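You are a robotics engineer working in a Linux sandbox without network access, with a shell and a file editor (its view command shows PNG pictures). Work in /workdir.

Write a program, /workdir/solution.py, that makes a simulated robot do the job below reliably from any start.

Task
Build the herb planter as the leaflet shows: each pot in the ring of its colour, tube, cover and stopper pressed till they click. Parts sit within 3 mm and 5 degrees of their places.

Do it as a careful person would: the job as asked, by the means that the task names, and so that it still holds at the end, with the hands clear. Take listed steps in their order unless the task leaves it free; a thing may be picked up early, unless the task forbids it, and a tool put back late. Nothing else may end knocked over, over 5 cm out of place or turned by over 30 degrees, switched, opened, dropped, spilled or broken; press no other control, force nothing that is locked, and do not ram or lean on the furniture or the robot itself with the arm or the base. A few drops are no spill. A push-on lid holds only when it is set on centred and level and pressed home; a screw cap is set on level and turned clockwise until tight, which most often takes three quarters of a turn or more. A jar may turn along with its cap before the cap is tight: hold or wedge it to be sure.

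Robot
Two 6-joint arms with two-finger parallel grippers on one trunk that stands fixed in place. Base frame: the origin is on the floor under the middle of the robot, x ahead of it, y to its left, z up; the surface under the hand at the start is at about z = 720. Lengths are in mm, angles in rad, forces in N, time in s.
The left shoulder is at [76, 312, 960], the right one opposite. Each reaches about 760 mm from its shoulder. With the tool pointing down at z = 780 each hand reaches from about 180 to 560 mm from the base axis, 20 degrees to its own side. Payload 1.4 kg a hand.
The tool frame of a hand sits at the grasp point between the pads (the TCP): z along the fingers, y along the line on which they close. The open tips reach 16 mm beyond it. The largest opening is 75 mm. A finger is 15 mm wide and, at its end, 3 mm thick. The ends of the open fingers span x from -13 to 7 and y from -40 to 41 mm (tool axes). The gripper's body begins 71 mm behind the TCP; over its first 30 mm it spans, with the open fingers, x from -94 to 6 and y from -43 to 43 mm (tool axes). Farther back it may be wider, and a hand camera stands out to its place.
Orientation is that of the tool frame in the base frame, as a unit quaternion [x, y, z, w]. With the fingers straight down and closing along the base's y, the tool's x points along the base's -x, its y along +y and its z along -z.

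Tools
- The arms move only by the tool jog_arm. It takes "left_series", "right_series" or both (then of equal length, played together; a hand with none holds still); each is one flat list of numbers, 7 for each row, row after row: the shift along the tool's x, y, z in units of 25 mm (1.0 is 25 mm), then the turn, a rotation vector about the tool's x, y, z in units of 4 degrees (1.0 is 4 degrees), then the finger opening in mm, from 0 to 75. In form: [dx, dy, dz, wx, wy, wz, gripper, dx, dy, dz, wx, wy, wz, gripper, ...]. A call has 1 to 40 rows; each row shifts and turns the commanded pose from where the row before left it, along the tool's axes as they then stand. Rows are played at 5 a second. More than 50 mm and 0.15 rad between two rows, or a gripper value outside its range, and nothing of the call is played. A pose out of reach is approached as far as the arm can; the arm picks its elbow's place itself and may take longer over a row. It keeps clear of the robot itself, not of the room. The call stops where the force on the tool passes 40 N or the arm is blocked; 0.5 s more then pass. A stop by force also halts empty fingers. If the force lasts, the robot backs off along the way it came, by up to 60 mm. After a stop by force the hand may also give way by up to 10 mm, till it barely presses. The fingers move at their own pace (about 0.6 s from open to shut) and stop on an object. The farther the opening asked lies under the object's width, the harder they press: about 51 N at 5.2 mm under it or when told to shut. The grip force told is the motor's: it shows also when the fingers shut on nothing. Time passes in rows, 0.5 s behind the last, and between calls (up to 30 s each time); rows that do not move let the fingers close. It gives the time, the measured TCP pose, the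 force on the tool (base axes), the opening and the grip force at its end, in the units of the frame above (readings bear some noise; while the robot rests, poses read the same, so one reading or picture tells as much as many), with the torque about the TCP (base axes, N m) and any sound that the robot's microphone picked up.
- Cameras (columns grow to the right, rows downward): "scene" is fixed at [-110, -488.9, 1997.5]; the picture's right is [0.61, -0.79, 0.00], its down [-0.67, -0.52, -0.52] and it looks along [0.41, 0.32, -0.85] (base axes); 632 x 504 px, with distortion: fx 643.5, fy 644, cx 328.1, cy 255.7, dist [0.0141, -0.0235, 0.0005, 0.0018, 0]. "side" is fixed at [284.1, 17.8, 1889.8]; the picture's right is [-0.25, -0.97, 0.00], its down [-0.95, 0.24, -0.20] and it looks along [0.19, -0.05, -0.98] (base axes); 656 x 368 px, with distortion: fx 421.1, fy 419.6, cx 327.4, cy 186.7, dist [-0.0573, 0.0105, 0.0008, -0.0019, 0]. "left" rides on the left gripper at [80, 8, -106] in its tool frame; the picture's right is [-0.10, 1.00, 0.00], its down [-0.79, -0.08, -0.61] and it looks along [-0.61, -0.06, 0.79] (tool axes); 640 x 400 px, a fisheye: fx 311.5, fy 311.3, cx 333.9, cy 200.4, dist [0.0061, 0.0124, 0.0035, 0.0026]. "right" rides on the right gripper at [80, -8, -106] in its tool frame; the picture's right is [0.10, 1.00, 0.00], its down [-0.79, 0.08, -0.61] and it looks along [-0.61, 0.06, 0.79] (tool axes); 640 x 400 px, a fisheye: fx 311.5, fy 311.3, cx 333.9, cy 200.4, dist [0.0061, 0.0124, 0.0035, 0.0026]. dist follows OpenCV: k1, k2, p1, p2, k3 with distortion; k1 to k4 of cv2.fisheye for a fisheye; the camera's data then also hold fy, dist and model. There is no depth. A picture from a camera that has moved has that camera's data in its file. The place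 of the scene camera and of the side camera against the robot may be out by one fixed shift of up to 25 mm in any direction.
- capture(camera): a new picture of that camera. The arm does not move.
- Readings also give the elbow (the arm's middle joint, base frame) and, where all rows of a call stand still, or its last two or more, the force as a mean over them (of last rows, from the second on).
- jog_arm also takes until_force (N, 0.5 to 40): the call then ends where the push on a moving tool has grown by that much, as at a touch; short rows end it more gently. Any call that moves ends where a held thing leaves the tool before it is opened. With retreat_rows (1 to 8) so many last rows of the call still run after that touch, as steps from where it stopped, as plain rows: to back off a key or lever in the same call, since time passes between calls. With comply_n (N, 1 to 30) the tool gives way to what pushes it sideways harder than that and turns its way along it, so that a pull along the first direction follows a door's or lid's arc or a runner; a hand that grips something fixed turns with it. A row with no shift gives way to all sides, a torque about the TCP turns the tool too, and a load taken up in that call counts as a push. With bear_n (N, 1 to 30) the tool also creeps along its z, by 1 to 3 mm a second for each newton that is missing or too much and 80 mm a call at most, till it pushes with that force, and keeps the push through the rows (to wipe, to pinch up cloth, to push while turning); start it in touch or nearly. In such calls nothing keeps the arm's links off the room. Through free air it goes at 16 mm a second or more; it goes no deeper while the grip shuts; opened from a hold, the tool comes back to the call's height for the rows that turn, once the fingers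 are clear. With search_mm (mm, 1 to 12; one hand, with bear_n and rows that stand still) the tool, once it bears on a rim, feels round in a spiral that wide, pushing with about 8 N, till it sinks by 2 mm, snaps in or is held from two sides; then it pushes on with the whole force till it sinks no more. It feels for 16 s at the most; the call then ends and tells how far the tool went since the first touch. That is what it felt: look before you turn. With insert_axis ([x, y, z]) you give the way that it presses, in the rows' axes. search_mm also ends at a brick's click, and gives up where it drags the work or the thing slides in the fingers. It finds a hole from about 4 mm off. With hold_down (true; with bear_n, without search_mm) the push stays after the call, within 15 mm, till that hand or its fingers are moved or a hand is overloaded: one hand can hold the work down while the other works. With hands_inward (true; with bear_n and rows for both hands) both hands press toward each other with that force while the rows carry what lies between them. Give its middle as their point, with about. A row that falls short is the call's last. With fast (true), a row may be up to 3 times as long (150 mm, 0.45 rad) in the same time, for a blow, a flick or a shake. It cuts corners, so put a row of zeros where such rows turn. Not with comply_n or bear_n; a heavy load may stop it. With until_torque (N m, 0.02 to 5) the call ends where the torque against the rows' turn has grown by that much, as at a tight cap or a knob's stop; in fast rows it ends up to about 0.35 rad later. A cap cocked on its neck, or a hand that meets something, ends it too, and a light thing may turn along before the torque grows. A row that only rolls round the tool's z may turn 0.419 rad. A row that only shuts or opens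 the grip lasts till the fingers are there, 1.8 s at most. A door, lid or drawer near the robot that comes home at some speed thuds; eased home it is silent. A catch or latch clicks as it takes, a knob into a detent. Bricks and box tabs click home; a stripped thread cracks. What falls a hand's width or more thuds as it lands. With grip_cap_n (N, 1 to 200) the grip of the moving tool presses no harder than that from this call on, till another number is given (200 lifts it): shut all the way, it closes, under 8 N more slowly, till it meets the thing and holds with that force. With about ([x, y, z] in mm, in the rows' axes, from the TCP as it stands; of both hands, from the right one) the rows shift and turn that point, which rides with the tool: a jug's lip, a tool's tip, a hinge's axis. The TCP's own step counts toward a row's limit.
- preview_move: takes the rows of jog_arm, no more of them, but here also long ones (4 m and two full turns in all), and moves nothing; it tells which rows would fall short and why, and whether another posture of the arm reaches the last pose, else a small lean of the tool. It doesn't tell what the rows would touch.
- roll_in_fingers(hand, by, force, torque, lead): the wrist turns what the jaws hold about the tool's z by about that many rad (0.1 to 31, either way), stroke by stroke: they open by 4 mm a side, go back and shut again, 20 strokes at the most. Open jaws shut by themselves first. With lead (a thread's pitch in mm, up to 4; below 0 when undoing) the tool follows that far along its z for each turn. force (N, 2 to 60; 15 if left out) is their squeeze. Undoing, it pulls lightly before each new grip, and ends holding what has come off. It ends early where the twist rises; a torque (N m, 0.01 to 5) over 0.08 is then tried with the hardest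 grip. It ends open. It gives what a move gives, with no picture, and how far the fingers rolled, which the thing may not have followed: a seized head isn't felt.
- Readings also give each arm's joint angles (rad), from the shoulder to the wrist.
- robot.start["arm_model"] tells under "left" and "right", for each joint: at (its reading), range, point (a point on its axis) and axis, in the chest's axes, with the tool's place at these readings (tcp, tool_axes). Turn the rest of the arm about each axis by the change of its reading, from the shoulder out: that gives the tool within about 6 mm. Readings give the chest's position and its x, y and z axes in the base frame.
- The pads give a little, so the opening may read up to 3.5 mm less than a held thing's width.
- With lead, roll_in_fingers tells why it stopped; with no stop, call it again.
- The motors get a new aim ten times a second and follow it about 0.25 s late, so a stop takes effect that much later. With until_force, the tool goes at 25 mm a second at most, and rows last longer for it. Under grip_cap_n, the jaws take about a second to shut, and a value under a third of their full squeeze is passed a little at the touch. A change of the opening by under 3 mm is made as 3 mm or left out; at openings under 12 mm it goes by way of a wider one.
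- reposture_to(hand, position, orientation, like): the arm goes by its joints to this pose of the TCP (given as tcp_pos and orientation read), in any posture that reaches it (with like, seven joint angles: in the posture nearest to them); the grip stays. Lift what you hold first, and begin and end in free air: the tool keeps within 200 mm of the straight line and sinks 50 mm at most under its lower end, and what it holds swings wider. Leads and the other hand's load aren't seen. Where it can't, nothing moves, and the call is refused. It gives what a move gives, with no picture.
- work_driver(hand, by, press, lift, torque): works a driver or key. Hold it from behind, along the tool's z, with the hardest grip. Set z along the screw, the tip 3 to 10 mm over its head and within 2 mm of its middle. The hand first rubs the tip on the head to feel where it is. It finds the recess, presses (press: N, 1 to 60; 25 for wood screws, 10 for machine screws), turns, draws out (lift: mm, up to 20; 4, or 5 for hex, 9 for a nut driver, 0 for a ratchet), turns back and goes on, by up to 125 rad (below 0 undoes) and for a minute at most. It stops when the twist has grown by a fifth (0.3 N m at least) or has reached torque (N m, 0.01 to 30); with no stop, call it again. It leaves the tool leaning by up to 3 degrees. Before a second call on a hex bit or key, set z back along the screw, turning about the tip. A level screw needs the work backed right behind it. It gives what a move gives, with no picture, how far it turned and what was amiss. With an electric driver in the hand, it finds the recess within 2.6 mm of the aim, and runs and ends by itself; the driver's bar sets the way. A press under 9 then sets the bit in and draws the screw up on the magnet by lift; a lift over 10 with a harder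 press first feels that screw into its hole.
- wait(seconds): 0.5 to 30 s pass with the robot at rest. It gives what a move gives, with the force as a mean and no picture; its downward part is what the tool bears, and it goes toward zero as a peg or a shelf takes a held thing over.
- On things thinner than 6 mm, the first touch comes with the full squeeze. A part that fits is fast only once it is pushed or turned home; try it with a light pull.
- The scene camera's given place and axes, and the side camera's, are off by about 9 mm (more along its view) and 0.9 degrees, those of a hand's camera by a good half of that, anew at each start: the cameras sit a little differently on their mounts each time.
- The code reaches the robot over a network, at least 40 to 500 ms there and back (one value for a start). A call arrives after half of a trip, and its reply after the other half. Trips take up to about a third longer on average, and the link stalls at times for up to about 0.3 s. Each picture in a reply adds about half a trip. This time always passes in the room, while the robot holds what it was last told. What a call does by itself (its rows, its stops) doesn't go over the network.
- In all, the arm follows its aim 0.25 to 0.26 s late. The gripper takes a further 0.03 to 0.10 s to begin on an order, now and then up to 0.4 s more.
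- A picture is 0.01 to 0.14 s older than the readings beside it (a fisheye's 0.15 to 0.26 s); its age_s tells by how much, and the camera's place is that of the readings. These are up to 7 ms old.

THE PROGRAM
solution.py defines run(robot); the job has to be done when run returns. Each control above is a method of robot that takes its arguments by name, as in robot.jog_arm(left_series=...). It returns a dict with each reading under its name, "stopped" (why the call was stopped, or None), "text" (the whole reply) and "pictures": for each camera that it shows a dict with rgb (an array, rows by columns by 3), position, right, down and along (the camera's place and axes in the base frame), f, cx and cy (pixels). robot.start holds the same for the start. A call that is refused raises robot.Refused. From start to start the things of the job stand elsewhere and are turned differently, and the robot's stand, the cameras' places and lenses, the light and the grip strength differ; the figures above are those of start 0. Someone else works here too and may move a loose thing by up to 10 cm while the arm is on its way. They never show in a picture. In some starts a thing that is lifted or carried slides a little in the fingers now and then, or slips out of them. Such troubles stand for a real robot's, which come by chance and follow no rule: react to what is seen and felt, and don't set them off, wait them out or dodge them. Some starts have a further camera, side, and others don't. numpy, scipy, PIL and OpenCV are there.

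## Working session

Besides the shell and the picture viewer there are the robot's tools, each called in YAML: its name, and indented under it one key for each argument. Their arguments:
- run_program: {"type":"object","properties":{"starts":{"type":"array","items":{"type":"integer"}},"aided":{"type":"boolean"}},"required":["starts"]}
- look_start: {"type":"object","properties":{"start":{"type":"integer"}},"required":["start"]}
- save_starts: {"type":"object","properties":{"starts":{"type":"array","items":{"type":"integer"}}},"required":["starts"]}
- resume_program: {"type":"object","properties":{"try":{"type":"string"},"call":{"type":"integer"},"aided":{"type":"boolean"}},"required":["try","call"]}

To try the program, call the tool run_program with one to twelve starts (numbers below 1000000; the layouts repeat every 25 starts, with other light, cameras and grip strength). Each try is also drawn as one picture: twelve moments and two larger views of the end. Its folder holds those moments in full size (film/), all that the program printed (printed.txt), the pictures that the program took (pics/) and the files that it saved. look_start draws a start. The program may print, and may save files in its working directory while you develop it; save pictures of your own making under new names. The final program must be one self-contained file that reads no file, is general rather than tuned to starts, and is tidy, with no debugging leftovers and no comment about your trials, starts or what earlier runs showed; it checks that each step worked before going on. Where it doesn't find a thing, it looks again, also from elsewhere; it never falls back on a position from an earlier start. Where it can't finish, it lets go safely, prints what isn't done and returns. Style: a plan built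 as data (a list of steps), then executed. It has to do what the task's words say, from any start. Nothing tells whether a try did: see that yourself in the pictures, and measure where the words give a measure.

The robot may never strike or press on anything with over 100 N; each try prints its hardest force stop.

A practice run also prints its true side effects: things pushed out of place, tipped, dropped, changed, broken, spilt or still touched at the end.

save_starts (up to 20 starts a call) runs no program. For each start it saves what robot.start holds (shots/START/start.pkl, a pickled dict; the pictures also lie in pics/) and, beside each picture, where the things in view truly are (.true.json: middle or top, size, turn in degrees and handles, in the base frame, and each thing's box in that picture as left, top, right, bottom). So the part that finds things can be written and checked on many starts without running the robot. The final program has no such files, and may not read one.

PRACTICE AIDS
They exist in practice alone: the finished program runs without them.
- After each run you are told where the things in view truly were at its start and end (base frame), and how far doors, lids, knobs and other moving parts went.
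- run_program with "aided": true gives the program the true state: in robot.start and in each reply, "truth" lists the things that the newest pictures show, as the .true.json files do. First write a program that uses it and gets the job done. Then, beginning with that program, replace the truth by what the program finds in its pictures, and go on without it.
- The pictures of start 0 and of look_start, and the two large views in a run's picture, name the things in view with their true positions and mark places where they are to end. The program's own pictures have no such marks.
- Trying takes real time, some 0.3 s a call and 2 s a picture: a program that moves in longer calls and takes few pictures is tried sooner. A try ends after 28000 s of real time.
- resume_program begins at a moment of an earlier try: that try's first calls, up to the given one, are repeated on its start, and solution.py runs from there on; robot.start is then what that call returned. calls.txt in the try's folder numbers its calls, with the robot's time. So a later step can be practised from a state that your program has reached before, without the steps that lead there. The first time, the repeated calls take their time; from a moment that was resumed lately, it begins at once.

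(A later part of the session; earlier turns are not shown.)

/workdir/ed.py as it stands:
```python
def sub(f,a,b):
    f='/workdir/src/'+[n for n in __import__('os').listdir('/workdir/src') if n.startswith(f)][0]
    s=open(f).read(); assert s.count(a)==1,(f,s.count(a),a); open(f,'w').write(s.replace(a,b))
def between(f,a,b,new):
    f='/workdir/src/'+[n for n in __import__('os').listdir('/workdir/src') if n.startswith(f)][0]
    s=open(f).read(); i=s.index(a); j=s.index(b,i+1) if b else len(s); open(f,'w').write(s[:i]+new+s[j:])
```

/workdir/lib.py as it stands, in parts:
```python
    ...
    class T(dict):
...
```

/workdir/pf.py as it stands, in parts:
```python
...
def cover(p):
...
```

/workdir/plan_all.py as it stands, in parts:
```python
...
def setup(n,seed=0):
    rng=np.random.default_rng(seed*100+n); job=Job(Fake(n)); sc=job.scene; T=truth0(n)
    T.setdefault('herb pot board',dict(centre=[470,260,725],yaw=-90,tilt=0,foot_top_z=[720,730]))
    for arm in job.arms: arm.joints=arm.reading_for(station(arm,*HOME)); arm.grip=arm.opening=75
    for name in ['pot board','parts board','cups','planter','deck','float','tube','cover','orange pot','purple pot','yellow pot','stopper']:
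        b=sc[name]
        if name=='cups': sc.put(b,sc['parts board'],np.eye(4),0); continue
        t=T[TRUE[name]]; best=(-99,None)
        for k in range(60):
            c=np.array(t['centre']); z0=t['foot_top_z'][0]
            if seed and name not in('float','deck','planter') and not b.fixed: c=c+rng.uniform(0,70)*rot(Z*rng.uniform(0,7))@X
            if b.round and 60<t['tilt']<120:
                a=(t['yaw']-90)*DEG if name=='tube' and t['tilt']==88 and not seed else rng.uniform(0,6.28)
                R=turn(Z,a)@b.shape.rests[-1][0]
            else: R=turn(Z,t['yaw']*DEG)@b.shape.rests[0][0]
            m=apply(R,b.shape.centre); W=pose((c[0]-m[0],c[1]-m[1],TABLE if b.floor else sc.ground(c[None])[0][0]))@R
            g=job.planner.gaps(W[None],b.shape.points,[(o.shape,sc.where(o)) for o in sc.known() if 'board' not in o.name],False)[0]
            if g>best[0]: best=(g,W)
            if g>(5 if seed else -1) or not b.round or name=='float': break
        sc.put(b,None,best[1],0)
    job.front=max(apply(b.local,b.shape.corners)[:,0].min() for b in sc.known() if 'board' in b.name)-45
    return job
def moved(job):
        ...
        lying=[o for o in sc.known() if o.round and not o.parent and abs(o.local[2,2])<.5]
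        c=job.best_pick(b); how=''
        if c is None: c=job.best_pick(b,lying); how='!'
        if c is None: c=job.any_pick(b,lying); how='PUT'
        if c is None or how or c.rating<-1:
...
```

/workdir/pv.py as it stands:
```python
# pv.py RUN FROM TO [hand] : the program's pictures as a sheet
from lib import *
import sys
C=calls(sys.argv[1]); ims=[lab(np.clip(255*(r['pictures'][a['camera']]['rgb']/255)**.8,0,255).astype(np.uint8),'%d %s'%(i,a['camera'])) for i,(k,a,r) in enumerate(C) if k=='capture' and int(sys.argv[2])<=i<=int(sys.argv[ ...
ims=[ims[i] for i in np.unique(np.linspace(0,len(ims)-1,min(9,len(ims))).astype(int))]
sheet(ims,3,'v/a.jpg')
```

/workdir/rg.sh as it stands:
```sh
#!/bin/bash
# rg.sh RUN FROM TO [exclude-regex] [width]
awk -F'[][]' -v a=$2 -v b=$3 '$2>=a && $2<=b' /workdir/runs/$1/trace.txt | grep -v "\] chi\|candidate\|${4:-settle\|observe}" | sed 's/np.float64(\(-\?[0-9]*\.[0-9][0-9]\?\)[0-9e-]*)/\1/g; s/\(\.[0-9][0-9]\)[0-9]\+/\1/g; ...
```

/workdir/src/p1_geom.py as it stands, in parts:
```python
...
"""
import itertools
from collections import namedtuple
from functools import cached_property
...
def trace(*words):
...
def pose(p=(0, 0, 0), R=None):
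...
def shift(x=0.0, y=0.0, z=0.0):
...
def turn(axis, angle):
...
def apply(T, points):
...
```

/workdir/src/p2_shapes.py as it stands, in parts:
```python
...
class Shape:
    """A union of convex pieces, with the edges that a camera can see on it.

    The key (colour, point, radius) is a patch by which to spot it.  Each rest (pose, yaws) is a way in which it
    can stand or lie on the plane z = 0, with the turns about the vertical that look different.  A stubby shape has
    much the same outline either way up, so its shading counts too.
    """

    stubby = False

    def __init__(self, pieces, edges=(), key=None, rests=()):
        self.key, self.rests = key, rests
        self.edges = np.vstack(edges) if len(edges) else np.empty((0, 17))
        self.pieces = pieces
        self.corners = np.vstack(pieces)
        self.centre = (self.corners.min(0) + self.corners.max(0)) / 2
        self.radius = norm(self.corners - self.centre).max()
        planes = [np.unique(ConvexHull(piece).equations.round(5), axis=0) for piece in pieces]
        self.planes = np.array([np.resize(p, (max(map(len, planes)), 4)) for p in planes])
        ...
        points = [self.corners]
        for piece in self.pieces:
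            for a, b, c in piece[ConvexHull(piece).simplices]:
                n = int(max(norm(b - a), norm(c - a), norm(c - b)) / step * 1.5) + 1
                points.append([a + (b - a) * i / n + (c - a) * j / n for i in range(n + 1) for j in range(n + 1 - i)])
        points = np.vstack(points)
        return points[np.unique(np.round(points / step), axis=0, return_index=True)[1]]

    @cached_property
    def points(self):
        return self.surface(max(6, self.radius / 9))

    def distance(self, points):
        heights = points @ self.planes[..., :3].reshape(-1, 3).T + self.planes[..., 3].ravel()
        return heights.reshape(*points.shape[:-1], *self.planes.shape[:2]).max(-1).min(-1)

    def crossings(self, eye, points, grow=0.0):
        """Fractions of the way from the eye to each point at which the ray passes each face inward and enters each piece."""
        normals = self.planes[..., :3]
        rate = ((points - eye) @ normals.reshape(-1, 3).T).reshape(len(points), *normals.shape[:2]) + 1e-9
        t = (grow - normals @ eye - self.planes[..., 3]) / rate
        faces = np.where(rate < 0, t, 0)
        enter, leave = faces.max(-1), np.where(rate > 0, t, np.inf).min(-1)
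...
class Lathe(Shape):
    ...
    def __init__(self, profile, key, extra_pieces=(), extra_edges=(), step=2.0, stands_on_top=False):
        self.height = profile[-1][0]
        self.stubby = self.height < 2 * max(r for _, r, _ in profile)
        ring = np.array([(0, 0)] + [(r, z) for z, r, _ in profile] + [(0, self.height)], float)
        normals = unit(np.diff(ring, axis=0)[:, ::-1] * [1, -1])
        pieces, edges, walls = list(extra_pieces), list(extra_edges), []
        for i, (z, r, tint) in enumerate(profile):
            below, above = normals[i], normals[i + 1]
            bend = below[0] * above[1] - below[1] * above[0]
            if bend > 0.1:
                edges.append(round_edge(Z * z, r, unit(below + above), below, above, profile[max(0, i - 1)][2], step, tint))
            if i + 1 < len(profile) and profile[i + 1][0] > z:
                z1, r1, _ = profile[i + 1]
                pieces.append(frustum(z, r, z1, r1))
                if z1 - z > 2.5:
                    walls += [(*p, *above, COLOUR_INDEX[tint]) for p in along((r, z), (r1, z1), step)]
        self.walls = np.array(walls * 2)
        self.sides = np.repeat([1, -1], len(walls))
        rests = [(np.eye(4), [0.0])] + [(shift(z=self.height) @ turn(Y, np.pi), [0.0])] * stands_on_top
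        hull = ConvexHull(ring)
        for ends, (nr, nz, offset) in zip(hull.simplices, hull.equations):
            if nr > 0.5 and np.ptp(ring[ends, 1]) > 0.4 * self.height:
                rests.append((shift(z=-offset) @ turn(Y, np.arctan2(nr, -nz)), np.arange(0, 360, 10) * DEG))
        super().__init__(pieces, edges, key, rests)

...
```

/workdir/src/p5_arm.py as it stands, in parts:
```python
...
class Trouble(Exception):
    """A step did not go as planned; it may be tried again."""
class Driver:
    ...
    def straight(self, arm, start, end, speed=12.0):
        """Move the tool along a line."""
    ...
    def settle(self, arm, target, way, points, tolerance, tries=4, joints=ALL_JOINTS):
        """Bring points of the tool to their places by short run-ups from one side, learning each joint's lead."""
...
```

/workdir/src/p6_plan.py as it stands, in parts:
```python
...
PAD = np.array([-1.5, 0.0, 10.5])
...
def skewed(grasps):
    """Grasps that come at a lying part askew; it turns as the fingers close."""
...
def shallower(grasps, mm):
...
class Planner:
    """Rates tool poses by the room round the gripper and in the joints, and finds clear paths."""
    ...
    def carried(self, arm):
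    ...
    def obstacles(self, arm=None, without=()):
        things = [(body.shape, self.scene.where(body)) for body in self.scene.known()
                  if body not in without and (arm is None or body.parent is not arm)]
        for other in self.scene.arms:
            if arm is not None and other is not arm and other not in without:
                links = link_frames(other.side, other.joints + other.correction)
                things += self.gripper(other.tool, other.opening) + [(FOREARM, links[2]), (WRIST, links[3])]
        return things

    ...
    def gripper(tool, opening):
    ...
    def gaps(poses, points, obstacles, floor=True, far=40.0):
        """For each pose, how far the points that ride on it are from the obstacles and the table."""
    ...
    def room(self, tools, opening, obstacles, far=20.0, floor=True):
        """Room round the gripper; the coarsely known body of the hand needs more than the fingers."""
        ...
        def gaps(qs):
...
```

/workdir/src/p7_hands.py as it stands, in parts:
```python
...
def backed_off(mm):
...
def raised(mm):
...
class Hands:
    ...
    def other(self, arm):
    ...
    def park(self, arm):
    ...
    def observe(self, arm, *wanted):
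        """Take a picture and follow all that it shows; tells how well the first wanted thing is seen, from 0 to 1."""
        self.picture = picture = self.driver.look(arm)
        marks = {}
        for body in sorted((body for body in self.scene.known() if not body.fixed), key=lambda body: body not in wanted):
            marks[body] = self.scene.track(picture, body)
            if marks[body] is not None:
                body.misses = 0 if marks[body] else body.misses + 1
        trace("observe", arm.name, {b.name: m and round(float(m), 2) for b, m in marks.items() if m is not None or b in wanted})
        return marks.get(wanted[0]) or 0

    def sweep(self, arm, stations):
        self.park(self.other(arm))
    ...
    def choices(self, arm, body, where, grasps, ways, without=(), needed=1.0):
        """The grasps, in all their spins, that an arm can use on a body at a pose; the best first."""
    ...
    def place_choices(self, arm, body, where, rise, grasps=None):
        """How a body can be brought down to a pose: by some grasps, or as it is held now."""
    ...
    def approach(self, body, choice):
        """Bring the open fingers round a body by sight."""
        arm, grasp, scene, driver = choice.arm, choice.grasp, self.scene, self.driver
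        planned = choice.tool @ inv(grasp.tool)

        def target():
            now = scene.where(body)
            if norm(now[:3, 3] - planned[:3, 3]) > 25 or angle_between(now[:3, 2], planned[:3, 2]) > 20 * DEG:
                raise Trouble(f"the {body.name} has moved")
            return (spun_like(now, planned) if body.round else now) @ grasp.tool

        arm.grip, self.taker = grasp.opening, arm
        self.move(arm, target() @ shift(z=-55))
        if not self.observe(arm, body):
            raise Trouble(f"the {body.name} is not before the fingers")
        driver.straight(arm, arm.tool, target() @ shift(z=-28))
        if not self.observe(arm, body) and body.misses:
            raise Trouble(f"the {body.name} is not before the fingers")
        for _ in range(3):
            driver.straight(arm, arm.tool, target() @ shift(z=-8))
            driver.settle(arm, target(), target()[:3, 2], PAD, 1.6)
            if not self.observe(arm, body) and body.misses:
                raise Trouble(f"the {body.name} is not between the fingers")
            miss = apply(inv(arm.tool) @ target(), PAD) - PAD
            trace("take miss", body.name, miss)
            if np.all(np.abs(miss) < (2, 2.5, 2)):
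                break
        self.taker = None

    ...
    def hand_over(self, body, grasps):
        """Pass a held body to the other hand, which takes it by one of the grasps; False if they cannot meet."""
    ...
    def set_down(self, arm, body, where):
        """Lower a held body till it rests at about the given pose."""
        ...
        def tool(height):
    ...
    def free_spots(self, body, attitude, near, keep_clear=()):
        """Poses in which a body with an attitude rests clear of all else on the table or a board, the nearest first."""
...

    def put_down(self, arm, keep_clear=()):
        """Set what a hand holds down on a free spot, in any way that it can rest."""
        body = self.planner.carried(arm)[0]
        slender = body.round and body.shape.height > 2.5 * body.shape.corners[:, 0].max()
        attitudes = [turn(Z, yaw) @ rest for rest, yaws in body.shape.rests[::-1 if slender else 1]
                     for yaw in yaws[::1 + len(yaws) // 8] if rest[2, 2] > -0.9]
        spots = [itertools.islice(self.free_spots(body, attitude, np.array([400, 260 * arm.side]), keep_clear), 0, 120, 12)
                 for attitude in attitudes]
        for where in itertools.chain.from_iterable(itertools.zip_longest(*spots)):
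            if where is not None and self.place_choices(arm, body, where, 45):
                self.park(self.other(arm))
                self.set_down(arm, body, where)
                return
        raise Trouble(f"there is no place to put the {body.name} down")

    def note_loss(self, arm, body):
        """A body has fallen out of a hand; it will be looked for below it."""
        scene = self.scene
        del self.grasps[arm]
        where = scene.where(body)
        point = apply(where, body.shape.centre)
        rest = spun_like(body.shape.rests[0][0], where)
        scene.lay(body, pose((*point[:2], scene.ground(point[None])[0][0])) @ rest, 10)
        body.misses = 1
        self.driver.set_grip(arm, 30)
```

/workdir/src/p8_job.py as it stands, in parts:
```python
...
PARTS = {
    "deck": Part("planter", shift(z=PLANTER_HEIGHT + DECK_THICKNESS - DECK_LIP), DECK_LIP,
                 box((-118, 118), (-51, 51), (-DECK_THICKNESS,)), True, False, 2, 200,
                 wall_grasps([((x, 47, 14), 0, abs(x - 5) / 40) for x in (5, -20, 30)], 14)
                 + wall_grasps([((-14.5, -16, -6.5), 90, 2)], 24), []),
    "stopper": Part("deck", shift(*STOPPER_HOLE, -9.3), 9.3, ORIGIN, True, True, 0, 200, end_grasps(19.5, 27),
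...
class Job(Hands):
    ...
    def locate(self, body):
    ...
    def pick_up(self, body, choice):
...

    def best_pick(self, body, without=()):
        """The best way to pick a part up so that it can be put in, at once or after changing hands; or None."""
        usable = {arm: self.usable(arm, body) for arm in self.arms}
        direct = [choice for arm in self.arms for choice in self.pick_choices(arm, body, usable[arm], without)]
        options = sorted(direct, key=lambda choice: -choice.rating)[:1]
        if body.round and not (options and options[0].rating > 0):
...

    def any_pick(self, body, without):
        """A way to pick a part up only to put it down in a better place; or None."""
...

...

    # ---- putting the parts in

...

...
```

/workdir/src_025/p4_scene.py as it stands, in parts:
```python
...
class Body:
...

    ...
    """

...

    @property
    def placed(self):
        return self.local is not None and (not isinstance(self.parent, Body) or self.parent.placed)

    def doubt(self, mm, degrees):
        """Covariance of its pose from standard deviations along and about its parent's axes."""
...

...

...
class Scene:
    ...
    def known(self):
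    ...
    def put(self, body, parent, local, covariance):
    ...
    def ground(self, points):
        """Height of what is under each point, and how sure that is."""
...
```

View /workdir/v/a.jpg

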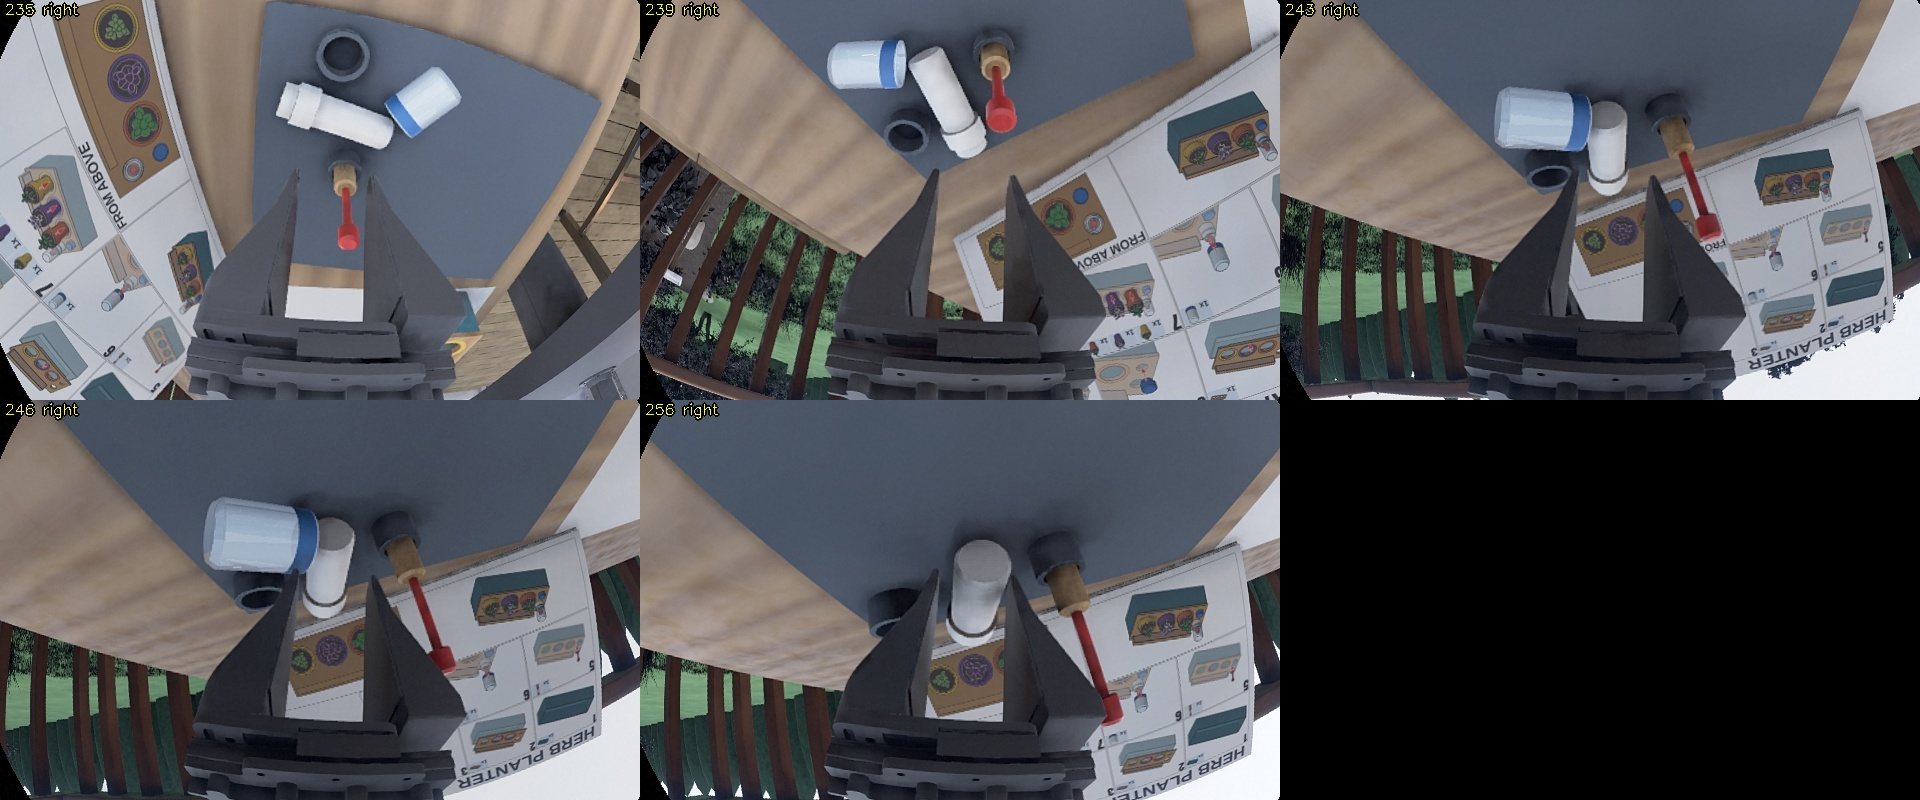

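```bash
cd /workdir; export OMP_NUM_THREADS=1; grep -h "TROUBLE" runs/025_start*/trace.txt | cut -c1-120; bash rg.sh 025_start10 368 416 settle 200 | grep observe; cat tv.py
```

```text
[167] TROUBLE press the stopper in the left arm was stopped on its way 
[177] TROUBLE press the stopper in the right arm was stopped on its way 
[415] TROUBLE stand the float in the tube the deck is not where it was 
[455] TROUBLE stand the float in the tube the deck is not where it was 
[621] TROUBLE press the cover on the cover is not to be seen 
[716] TROUBLE press the cover on the cover is not to be seen 
[812] TROUBLE press the cover on the cover is not to be seen 
[908] TROUBLE press the cover on the cover is not to be seen 
[1004] TROUBLE press the cover on the cover is not to be seen 
[1101] TROUBLE press the cover on the cover is not to be seen 
[122] TROUBLE draw the planter near the planter is not before the fingers 
[490] TROUBLE press the cover on the cover has moved 
[90] TROUBLE lay the deck into the planter the right arm was stopped on its way 
[100] TROUBLE lay the deck into the planter the right arm has no clear path 
[113] TROUBLE lay the deck into the planter the right arm was stopped on its way 
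[123] TROUBLE lay the deck into the planter the right arm has no clear path 
[137] TROUBLE lay the deck into the planter the right arm was stopped on its way 
[147] TROUBLE lay the deck into the planter the right arm has no clear path 
[251] TROUBLE press the stopper in the stopper is not between the fingers 
[267] TROUBLE press the stopper in the left arm was stopped on its way 
[375] TROUBLE press the stopper in the right arm cannot reach 
[500] TROUBLE press the tube in the tube is not before the fingers 
[647] TROUBLE stand the float in the tube the deck is not where it was 
[675] TROUBLE stand the float in the tube the deck is not where it was 
[90] TROUBLE draw the planter near the grip on the planter failed 
[471] TROUBLE stand the float in the tube the deck is not where it was 
[549] TROUBLE press the cover on the right arm was stopped on its way 
[617] TROUBLE press the cover on the cover has moved 
[734] TROUBLE set the yellow pot in its ring the left arm was stopped on its way 
[738] TROUBLE set the yellow pot in its ring the left arm was stopped on its way 
[741] TROUBLE set the yellow pot in its ring the left arm was stopped on its way 
[744] TROUBLE set the yellow pot in its ring the left arm was stopped on its way 
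[368] observe left {'deck': 0.96, 'tube': 0.98, 'purple pot': 0.95, 'stopper': 0.97}
[373] observe right {'float': 0.97, 'deck': 0.98, 'cover': 0}
[377] observe right {'float': 0.85, 'cover': 0}
[381] observe right {'float': 0.8, 'cover': 0}
[384] observe right {'float': 0.81, 'cover': 0}
[389] observe right {'float': 0.82, 'cover': 0}
[393] observe right {'float': 0.88}
[397] observe right {'float': 0.84, 'tube': 0.96, 'orange pot': 0.83, 'purple pot': 0.95, 'stopper': 1.0}
[401] observe right {'float': 0.84, 'tube': 0.92, 'orange pot': 0.83, 'purple pot': 0.96, 'stopper': 0.97}
[402] observe left {'float': 0.84, 'tube': 0.96, 'deck': 0, 'purple pot': 0.91, 'stopper': 0.96}
[414] observe right {'float': 0.82, 'tube': 0.95, 'orange pot': 0.81, 'purple pot': 0.96, 'yellow pot': 0.88, 'stopper': 1.0}
[415] observe left {'float': 0.92, 'tube': 0.95, 'deck': 0, 'purple pot': 0.9, 'stopper': 1.0}
# tv.py NAMES(,) FILTER RUN... : refit logged tracks with the present shapes and draw them
from lib import *
import sys
def refit(t,shape=None,wide=0):
    shape=shape or t['shape']; pic=t.pic; S=t['S']+spread(wide,wide,pose(shape.centre))
    return pic.fit(shape,t['ex'],S,t['scr'],t['T'] if t['q'] else pic.slide(shape,t['ex'],t['scr'],12))
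def show(t,fit,size=330,shape=None):
    pic=t.pic; shape=shape or t['shape']; T=fit.pose if fit else t['ex']
    c=apply(T,shape.centre); uv=pic.project(c); r=max(20,1.15*shape.radius*311/norm(c)); k=size/2/r
    M=np.array([[k,0,size/2-k*uv[0]],[0,k,size/2-k*uv[1]]])
    im=cv2.warpAffine(np.clip(255*(pic.rgb/255)**.75,0,255).astype(np.uint8),M,(size,size),flags=cv2.INTER_CUBIC)
    e,seen=pic.visible_edges(shape,T,t['scr'])
    if len(e):
        px,n=pic.trace(T,e); gap,con,like=pic.find_edges(px,n,e[:,COLOUR],2)
        for (u,v),g,c_,l in zip(px@M[:,:2].T+M[:,2],gap,con,like):
            cv2.circle(im,(int(u*8),int(v*8)),9,(255,255,0) if l<.3 else (0,200,255) if c_<.055 else (255,0,0) if abs(g)>1 else (0,255,0),-1,cv2.LINE_AA,3)
    return lab(im,'%s %s:%d q%s>%.2f s%.1f'%(t['name'],t['run'][2:].replace('start',''),t['n'],t['q'] and round(float(t['q']),2),fit.quality if fit else 0,seen))
if __name__=='__main__':
    ims=[]
    for run in sys.argv[3:]:
        for t in tracks(run):
            n,q,d,held=t['n'],t['q'],norm(apply(t['ex'],t['shape'].centre)),t['parent'] in SIDE
            if t['name'] in sys.argv[1].split(',') and eval(sys.argv[2]): ims.append(t)
    print(len(ims)); ims=[ims[i] for i in np.unique(np.linspace(0,len(ims)-1,min(18,len(ims))).astype(int))]
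    sheet([show(t,refit(t)) for t in ims],min(6,len(ims)),'v/a.jpg')
```

```bash
cd /workdir; export OMP_NUM_THREADS=1; python tv.py deck "q==0 and n>150" 025_start10 025_start2 025_start23 025_start3 025_start8; bash rg.sh 025_start10 400 403 xxx 200; grep "^\[402\]" runs/025_start10/trace.txt | cut -c1-150
```

```text
12
[401] observe right {'float': 0.84, 'tube': 0.92, 'orange pot': 0.83, 'purple pot': 0.96, 'stopper': 0.97}
[401] in hand float 0.83 [-2.79 0.39 1.01 0.01 0.02 -0. ]
[402] observe left {'float': 0.84, 'tube': 0.96, 'deck': 0, 'purple pot': 0.91, 'stopper': 0.96}
[402] chi float 0 2 0.84
[402] chi tube 0 2 0.96
[402] chi purple pot 0 2 0.91
[402] chi stopper 0 1 0.96
[402] observe left {'float': 0.84, 'tube': 0.96, 'deck': 0, 'purple pot': 0.91, 'stopper': 0.96}
```

View /workdir/v/a.jpg

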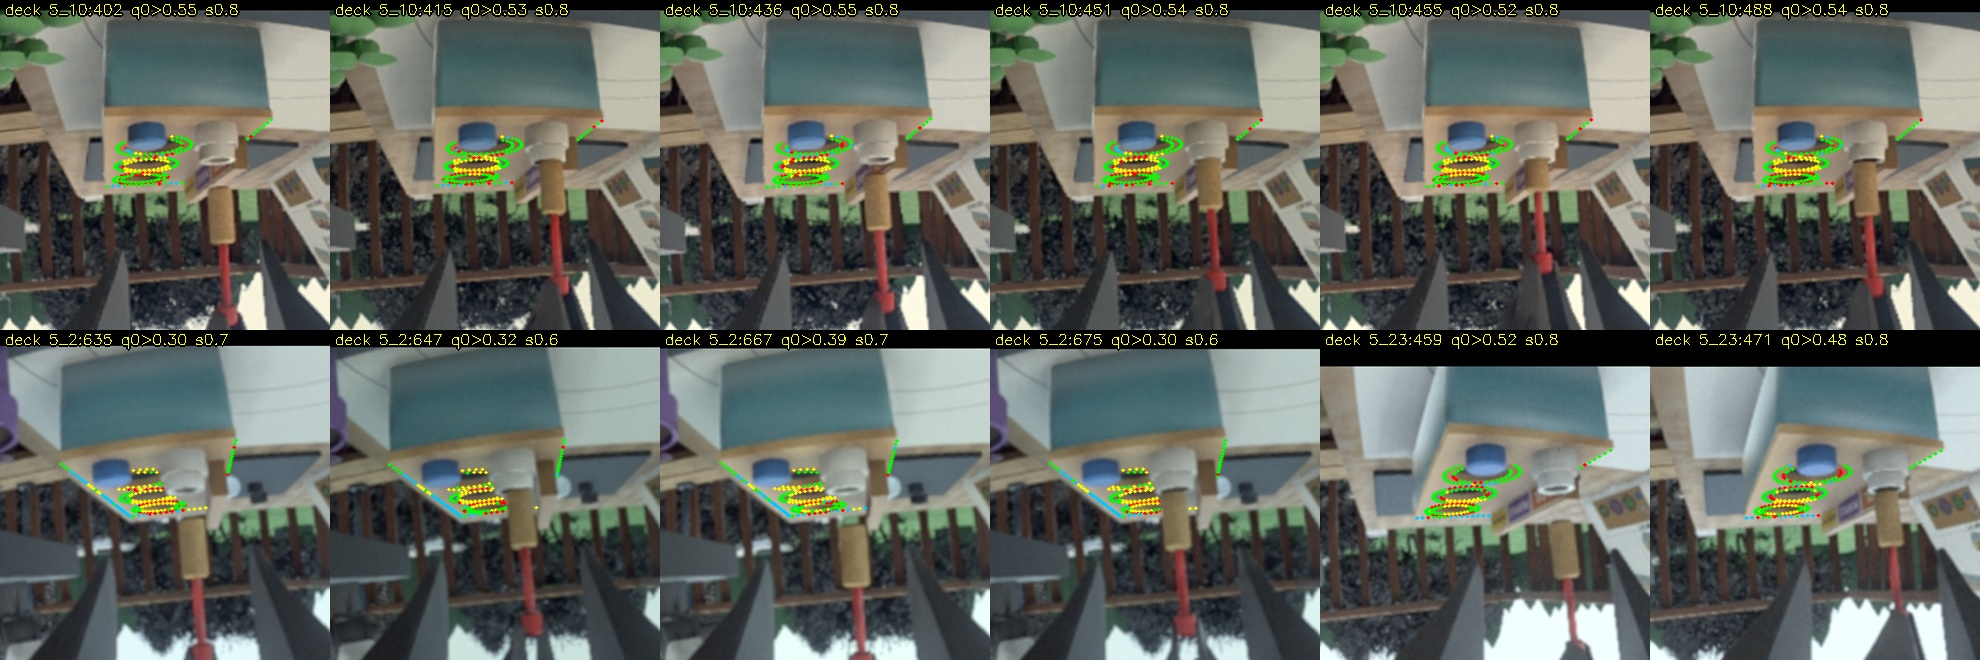

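```bash
cd /workdir; export OMP_NUM_THREADS=1; python - <<'E'
from ed import *
sub('p7','''                body.misses = 0 if marks[body] else body.misses + 1
''','''                body.misses = 0 if marks[body] else body.misses + 1
        for body in marks:
            if body.locked and marks[body]:
                body.parent.misses = 0
''')
sub('p1','import itertools\n','import copy\nimport itertools\n')
sub('p2','''    def distance(self, points):''','''    @cached_property
    def padded(self):
        twin = copy.copy(self)
        twin.planes = self.planes - [0, 0, 0, 2.5]
        return twin

    def distance(self, points):''')
sub('p4','''    def doubt(self, mm, degrees):''','''    @property
    def rolls(self):
        return self.round and self.placed and self.parent is None and abs(self.local[2, 2]) < 0.5

    def doubt(self, mm, degrees):''')
sub('p6','''        things = [(body.shape, self.scene.where(body)) for body in self.scene.known()
''','''        things = [(body.shape.padded if body.rolls else body.shape, self.scene.where(body)) for body in self.scene.known()
''')
sub('p7','''        for _ in range(3):
            driver.straight(arm, arm.tool, target() @ shift(z=-8))
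            driver.settle(arm, target(), target()[:3, 2], PAD, 1.6)
''','''        room = self.planner.room(target()[None], grasp.opening, self.planner.obstacles(arm, [body]), floor=False)[0]
        aloof = 22 * (min(room, (grasp.opening - grasp.width) / 2) < 6.5)  # lining up takes some room sideways
        for _ in range(3):
            driver.straight(arm, arm.tool, target() @ shift(z=-8 - aloof))
            driver.settle(arm, target() @ shift(z=-aloof), target()[:3, 2], PAD, 1.6)
            if aloof:
                driver.straight(arm, arm.tool, target(), speed=8)
''')
sub('p7','''trace("take miss", body.name, miss)''','''trace("take miss", body.name, miss, aloof, "room %.1f" % room)''')
between('p7','    def put_down(self','    def note_loss','''    def put_down(self, arm, keep_clear=()):
        """Set what a hand holds down on a free spot: upright if it can stand so, else in any way that it can rest."""
        body = self.planner.carried(arm)[0]
        for rest, yaws in body.shape.rests[body.shape.topples:]:
            spots = [itertools.islice(self.free_spots(body, turn(Z, yaw) @ rest, np.array([400, 260 * arm.side]), keep_clear), 0, 240, 12)
                     for yaw in yaws[::1 + len(yaws) // 8] if rest[2, 2] > -0.9]
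            for where in itertools.chain.from_iterable(itertools.zip_longest(*spots)):
                if where is not None and self.place_choices(arm, body, where, 45):
                    self.park(self.other(arm))
                    self.set_down(arm, body, where)
                    return
        raise Trouble(f"there is no place to put the {body.name} down")

''')
sub('p2','''    stubby = False

''','''    stubby = topples = False

''')
sub('p2','''        self.stubby = self.height < 2 * max(r for _, r, _ in profile)
''','''        self.stubby, self.topples = self.height < 2 * max(r for _, r, _ in profile), self.height > 6 * profile[0][1]
''')
between('p8','    def any_pick(','    # ---- putting the parts in','''    def any_pick(self, body, needed, without=()):
        """A way to pick a part up only to put it down in a better place, with so much room; or None."""
        part = PARTS[body.name]
        grasps = part.grasps + part.other_grasps + skewed(part.other_grasps)
        grasps += [grasp._replace(opening=grasp.opening - 8, cost=grasp.cost + 1) for grasp in shallower(grasps, 3)]
        picks = [choice for arm in self.arms for choice in
                 self.choices(arm, body, self.scene.where(body), grasps, (backed_off(55), raised(40)), without, needed)]
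        return max(picks, key=lambda choice: choice.rating, default=None)

    def stand_aside(self, body):
        """Take a lying part away and stand it up, so that it cannot roll; False if it cannot be gripped."""
        self.locate(body)
        choice = self.best_pick(body, {arm: PARTS[body.name].grasps for arm in self.arms}) or self.any_pick(body, 1)
        if choice is None:
            return False
        self.pick_up(body, choice)
        if not body.shape.topples and body.local[2, 2] > -0.6:
            self.hand_over(body, PARTS[body.name].grasps[:5])
        self.put_down(body.parent)
        self.locate(body)
        return True

    def fetch(self, body):
        """Pick a part up, or else make room for that.  Only where nothing else helps may the fingers brush past a thing."""
        usable = {arm: self.usable(arm, body) for arm in self.arms}
        choice = self.best_pick(body, usable)
        beside = [other for other in self.scene.known() if other.rolls and other is not body
                  and self.planner.gaps(other.local[None], other.shape.points, [(body.shape, self.scene.where(body))], False)[0] < 25]
        if choice is None and any(self.best_pick(body, usable, [other]) and self.stand_aside(other) for other in beside):
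            return
        choice = choice or self.any_pick(body, 1) or self.any_pick(body, -3) or self.any_pick(body, -3, beside)
        if choice is None:
            raise Trouble(f"there is no way to grip the {body.name}")
        trace("fetch", body.name, choice.arm.name, choice.rating, choice.grasp.opening - choice.grasp.width, choice.tool[:3].T.ravel())
        self.pick_up(body, choice)

''')
sub('p8','''    def best_pick(self, body, without=()):
        """The best way to pick a part up so that it can be put in, at once or after changing hands; or None."""
        usable = {arm: self.usable(arm, body) for arm in self.arms}
''','''    def best_pick(self, body, usable, without=()):
        """The best way to pick a part up so that an arm holds it by a grasp usable to it, at once or after changing hands."""
''')
E
cat > plan_near.py <<'E'
# offline: tube and cover lying near each other and the cups
from plan_all import *
import collections
seed=int(sys.argv[1]); res=collections.Counter()
for n in map(int,sys.argv[2:]):
    job=setup(n,0); sc=job.scene; rng=np.random.default_rng(seed*100+n); moved(job); t0=time.time()
    for name in ('deck','stopper'): sc.put(sc[name],sc[PARTS[name].host],PARTS[name].seat,0)
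    sc['deck'].top=798; tube,cover=sc['tube'],sc['cover']; B=sc['parts board'].local; tube.local=cover.local=None
    for b,near in ((tube,None),(cover,tube)):
        while True:
            c=apply(B,(rng.uniform(30,90),rng.uniform(50,120),10)) if near is None else apply(near.local,near.shape.centre)+rng.normal(0,40,3)
            R=turn(Z,rng.uniform(0,6.28))@b.shape.rests[-1][0]; m=apply(R,b.shape.centre); W=pose((c[0]-m[0],c[1]-m[1],730))@R
            g=job.planner.gaps(W[None],b.shape.points,[(o.shape,sc.where(o)) for o in sc.known() if 'board' not in o.name],False)[0]
            g2=job.planner.gaps(W[None],b.shape.points,[(tube.shape,tube.local)],False)[0] if near else 1
            if g>-1.5 and 0<g2<6 and sc.ground(c[None])[0][0]==730: break
        sc.put(b,None,W,0)
    us={a:job.usable(a,tube) for a in job.arms}; c=job.best_pick(tube,us); how='clean %.1f'%c.rating if c else None
    if not c and job.best_pick(tube,us,[cover]):
        k=job.best_pick(cover,{a:PARTS['cover'].grasps for a in job.arms}); how='aside %.1f'%k.rating if k else 'aside-any' if job.any_pick(cover,1) else None
    how=how or ('any' if job.any_pick(tube,1) else 'brush' if job.any_pick(tube,-3) else 'nudge' if job.any_pick(tube,-3,[cover]) else 'NONE')
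    print(n,how,apply(tube.local,tube.shape.centre).round(),'%ds'%(time.time()-t0),flush=True)
E
sed -i "s/c=job.best_pick(b); how=''/us={a:job.usable(a,b) for a in job.arms}; c=job.best_pick(b,us); how=''/; s/c=job.best_pick(b,lying); how='!'/c=job.best_pick(b,us,lying); how='!'/; s/c=job.any_pick(b,lying); how='PUT'/c=job.any_pick(b,1); how='PUT'/" plan_all.py
python plan_near.py 1 $(seq 0 12) > /tmp/a.txt 2>&1 & python plan_near.py 1 $(seq 13 24) > /tmp/b.txt 2>&1; wait; cat /tmp/a.txt /tmp/b.txt
```

```text
0 aside -1.6 [ 629. -392.  745.] 10s
1 clean -4.6 [ 559. -276.  745.] 6s
2 clean -0.2 [ 550. -338.  745.] 4s
3 clean -2.4 [ 547. -363.  745.] 3s
4 aside -2.4 [ 574. -453.  745.] 10s
5 clean -1.4 [ 519. -380.  745.] 3s
6 clean -1.2 [ 488. -598.  745.] 5s
7 clean -2.9 [ 488. -422.  745.] 4s
8 clean 0.1 [ 516. -337.  745.] 5s
9 clean -2.4 [ 516. -453.  745.] 3s
10 clean -0.5 [ 544. -396.  745.] 5s
11 clean -4.2 [ 509. -352.  745.] 2s
12 clean -3.1 [ 501. -344.  745.] 3s
13 clean -0.4 [ 465. -367.  745.] 5s
14 aside 0.0 [ 452. -371.  745.] 11s
15 aside -2.7 [ 524. -481.  745.] 7s
16 clean -1.2 [ 542. -343.  745.] 5s
17 brush [ 559. -420.  745.] 14s
18 clean -2.7 [ 542. -333.  745.] 3s
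19 clean -2.6 [ 541. -379.  745.] 4s
20 clean -1.1 [ 487. -401.  745.] 5s
21 clean -3.9 [ 651. -422.  745.] 2s
22 clean -4.8 [ 568. -347.  745.] 1s
23 aside 0.4 [ 494. -372.  745.] 9s
24 aside-any [ 533. -345.  745.] 10s
```

```bash
cd /workdir; export OMP_NUM_THREADS=1; bash rg.sh 025_start23 530 660 observe 190 | grep -v "option\|peck" | head -60; python pv.py 025_start23 596 617
```

```text
[530] fetch cover right -0.06 18 [ -0.96 0.19 -0.21 0.19 0.98 -0. 0.21 -0.04 -0.98 571.46 -238.57 757.01]
[541] settle right [ 0.02 0.11 -0.31 1.05 -0.72 -0.3 ] [-3.08 -1.91 -0.01]
[543] settle right [ 0.13 -0. 0.26 0.36 -0.67 -0.13] [-2.96 -0.68 -1.46]
[545] settle right [-0.04 -0.12 0.26 -0.21 -0.44 -0.13] [ 0.09 -1.11 -0.36]
[546] take miss cover [-0.53 -2.19 -0.27]
[547] gripped 31.7 57.9
[548] heard/stopped None stopped in row 7 (right hand): the held thing left the tool; the commanded pose is now the measured one
[549] TROUBLE press the cover on the right arm was stopped on its way 
[564] search cover 1.19 [ -0.99 0.17 0.01 608.83 -247.07 746.32]
[564] fetch cover right -1.14 18 [ -0.97 0.17 -0.2 0.17 0.99 0. 0.2 -0.03 -0.98 583.66 -242.67 756.52]
[575] settle right [ 0.13 0.51 -0.43 0.38 -0.07 0.04] [-1.55 1.01 -2.77]
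[577] settle right [-0.04 0.8 -1. 0.66 -0.07 0.04] [-0.84 -0.46 -2.82]
[579] settle right [-0.04 -0.92 1.46 -0.14 -0.07 0.04] [-3.36 -0.48 1.41]
[581] settle right [-0.04 -0.23 0.37 -0.31 -0.01 0.04] [0.22 0.15 0.15]
[582] take miss cover [ 0.76 1.8 -0.4 ]
[583] gripped 31.5 57.2
[586] in hand cover 0.93 [ 0.36 -0.1 1.34 -0. -0.03 -0. ]
[586] meeting 2.61 [ 0.08 0.86 0.5 0.95 0.08 -0.29 -0.29 0.5 -0.82 350. -110. 910. ] [ -0.93 -0.38 0.01 -0.27 0.64 -0.72 0.27 -0.67 -0.7 344.25 -90.09 915.62]
[590] in hand cover 0.84 [-0.82 -0.03 1.34 -0. -0.01 -0. ]
[600] settle left [ 0.19 1.24 -0.86 -0.92 0.67 -0.06] [ 7.25 -2.3 -3.12]
[602] settle left [ 0.19 0.61 -0.51 -0.57 0.5 -0.06] [ 5.13 -0.96 -1.06]
[604] settle left [ 0.19 0.32 -0.23 -0.4 0.61 -0.17] [ 4.12 0.43 -1.28]
[606] settle left [ 0.19 0.15 -0.05 -0.28 0.38 -0.29] [ 2.67 0.97 -1.13]
[607] take miss cover [-8.24 -0.94 14.24]
[610] settle left [ 0.09 0.54 -0.11 -1. 1.33 0.33] [ 5.93 -0.12 -2.51]
[612] settle left [-0.08 0.48 -0.11 -0.6 1.61 0.33] [ 4.66 0.01 -3.55]
[614] settle left [-0.2 0.48 0.06 -1.06 1.73 0.61] [ 4.36 -0.82 -3.39]
[616] settle left [-0.08 0.37 0.18 -1.17 1.73 -0.19] [ 4.81 0.2 -3.37]
[617] TROUBLE press the cover on the cover has moved 
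[619] meeting 2.82 [ -0.29 0.5 0.82 0.87 0.5 0. -0.41 0.71 -0.57 350. -20. 910. ] [ -0.89 -0.43 0.14 -0.45 0.78 -0.44 0.08 -0.45 -0.89 340.51 -3.4 921.77]
[624] in hand cover 0 [-0.68 0.53 0.38 0.02 -0.05 0. ]
[635] settle left [ 0.27 -0.64 0.26 1.12 -0.94 -0.73] [-4.87 2.9 2.72]
[637] settle left [ 0.27 -0.29 -0.03 1.06 -0.65 -0.73] [-3.15 2.69 1.48]
[639] settle left [ 0.27 -0.41 -0.14 0.26 -0.14 0.18] [1.24 1.12 3.27]
[641] settle left [ 0.27 -0.01 -0.43 0.54 -0.02 -0.05] [1.42 1.47 1.43]
[642] take miss cover [-2.77 -0.17 -2.35]
[645] settle left [ 0.08 0.14 -0.14 0.3 0.11 -0.44] [-0.08 1.2 -1.06]
[646] take miss cover [-1.75 1.16 -0.48]
[647] gripped 32.0 57.7
[654] in hand cover 0.57 [ 2.03 -0.11 0.6 -0. -0.01 0. ]
[658] in hand cover 0.72 [ 1.89 -0.14 0.56 -0.01 -0.01 0. ]
[659] lookers 2
```

View /workdir/v/a.jpg

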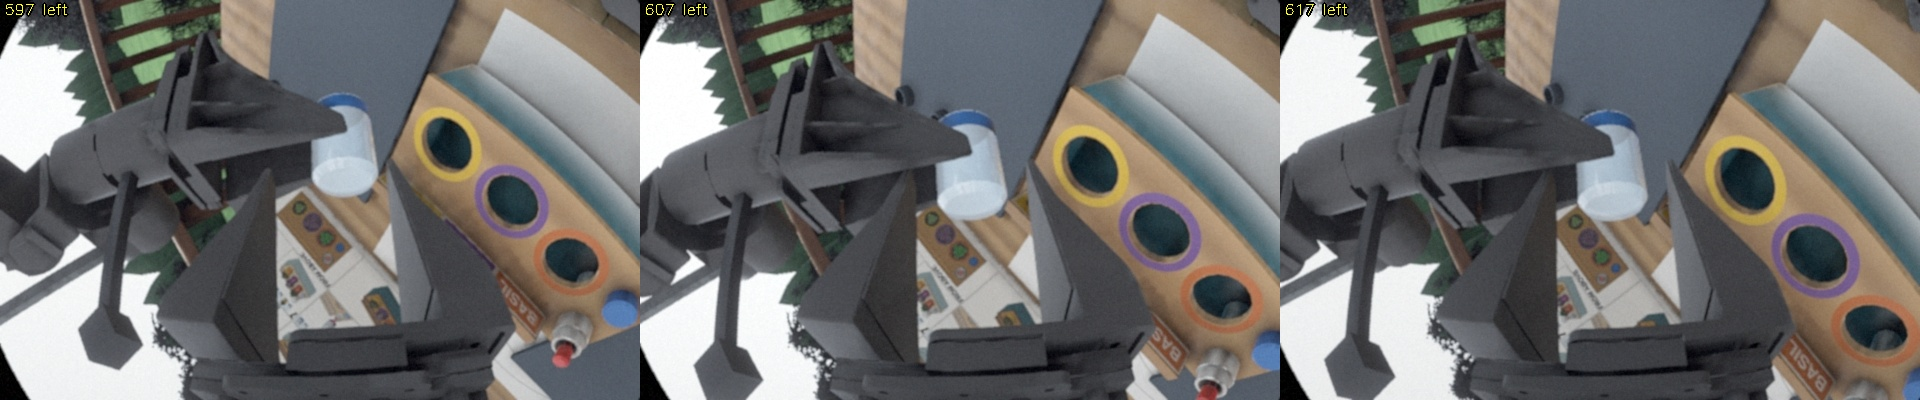

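```bash
cd /workdir; export OMP_NUM_THREADS=1; cat > b6.py <<'E'
from lib import *
def mk(v):
    v=np.array(v).reshape(4,3); U,_,V=np.linalg.svd(v[:3].T); return pose(v[3],U@V)
G=mk([0.08,0.86,0.5,0.95,0.08,-0.29,-0.29,0.5,-0.82,350,-110,910]); T=mk([-0.93,-0.38,0.01,-0.27,0.64,-0.72,0.27,-0.67,-0.7,344.25,-90.09,915.62])
pl=Planner(None,{})
for mm in range(0,56,4):
    t=(T@shift(z=-mm))[None]
    print(mm,[pl.room(t,o,pl.gripper(G,w),floor=False).round(1) for o,w in ((52,40),(52,32))],pl.room(G[None],32,pl.gripper(t[0],52),floor=False).round(1))
E
python b6.py; grep -h "take miss\|meeting" runs/02[235]_start*/trace.txt | grep -A1 meeting | grep "take miss" | sed 's/  */ /g' | cut -c1-60 | awk '{printf "%s | ",$0} NR%3==0{print ""}'
```

```text
0 [array([8.8]), array([6.6])] [7.]
4 [array([9.]), array([5.7])] [7.2]
8 [array([8.6]), array([5.9])] [7.5]
12 [array([8.6]), array([8.1])] [7.8]
16 [array([10.5]), array([6.5])] [8.1]
20 [array([8.9]), array([8.9])] [8.4]
24 [array([12.4]), array([12.4])] [9.]
28 [array([16.]), array([16.])] [11.8]
32 [array([19.6]), array([19.6])] [15.4]
36 [array([20.]), array([20.])] [17.5]
40 [array([20.]), array([20.])] [18.8]
44 [array([20.]), array([20.])] [20.]
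48 [array([20.]), array([20.])] [20.]
52 [array([20.]), array([20.])] [20.]
[266] take miss tube [ 0.39 -2.16 -2.62] | [539] take miss cover [ 0.79 -1.28 -1.32] | [343] take miss tube [ 1.45 -1.95 0.57] | 
[512] take miss cover [ 3.33 0.11 -0.58] | [669] take miss orange pot [-2.26 4.76 -2.06] | [294] take miss tube [ 1.14 0.61 -0.88] | 
[538] take miss cover [ 0.87 -0.96 0.26] | [242] take miss tube [-0.6 -3.23 0.27] | [461] take miss cover [0.86 0.82 0.1 ] | 
[297] take miss tube [ 2.06 -1.8 -1.07] | [393] take miss tube [ 1.6 -1.15 -2.59] | [629] take miss cover [ 0.64 1.22 -0.53] | 
[242] take miss stopper [-0.83 1.53 14.02] | [287] take miss tube [ 0.78 -1.92 -0.87] | [321] take miss tube [ 2.18 -0.16 -1.53] | 
[505] take miss cover [ 0.86 -1.4 -0.59] | [635] take miss orange pot [ 0.98 1.4 -0.56] | [766] take miss yellow pot [ 1.06 2.02 -1.44] | 
[273] take miss tube [ 0.03 -2.37 -0.23] | [561] take miss cover [ 2.03 -0.95 0.86] | [758] take miss purple pot [ 0.22 0.37 -0.49] | 
[374] take miss stopper [-3.18 -7.99 13.74] | [400] take miss stopper [11.03 -7.2 6.19] | [547] take miss tube [-0.22 -0.84 -0.05] | 
[793] take miss cover [ 0.57 -1.6 -2.04] | [341] take miss tube [1.4 0.93 1.57] | [607] take miss cover [-8.24 -0.94 14.24] | 
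[642] take miss cover [-2.77 -0.17 -2.35] | [945] take miss yellow pot [ 2.68 -0.93 -3.24] | [273] take miss tube [-0.12 -0.82 -0.7 ] | 
[448] take miss cover [ 0.98 2.49 -0.35] | [321] take miss tube [ 1.38 -0.58 -0.45] | [488] take miss cover [0.48 1.53 0.02] | 
```

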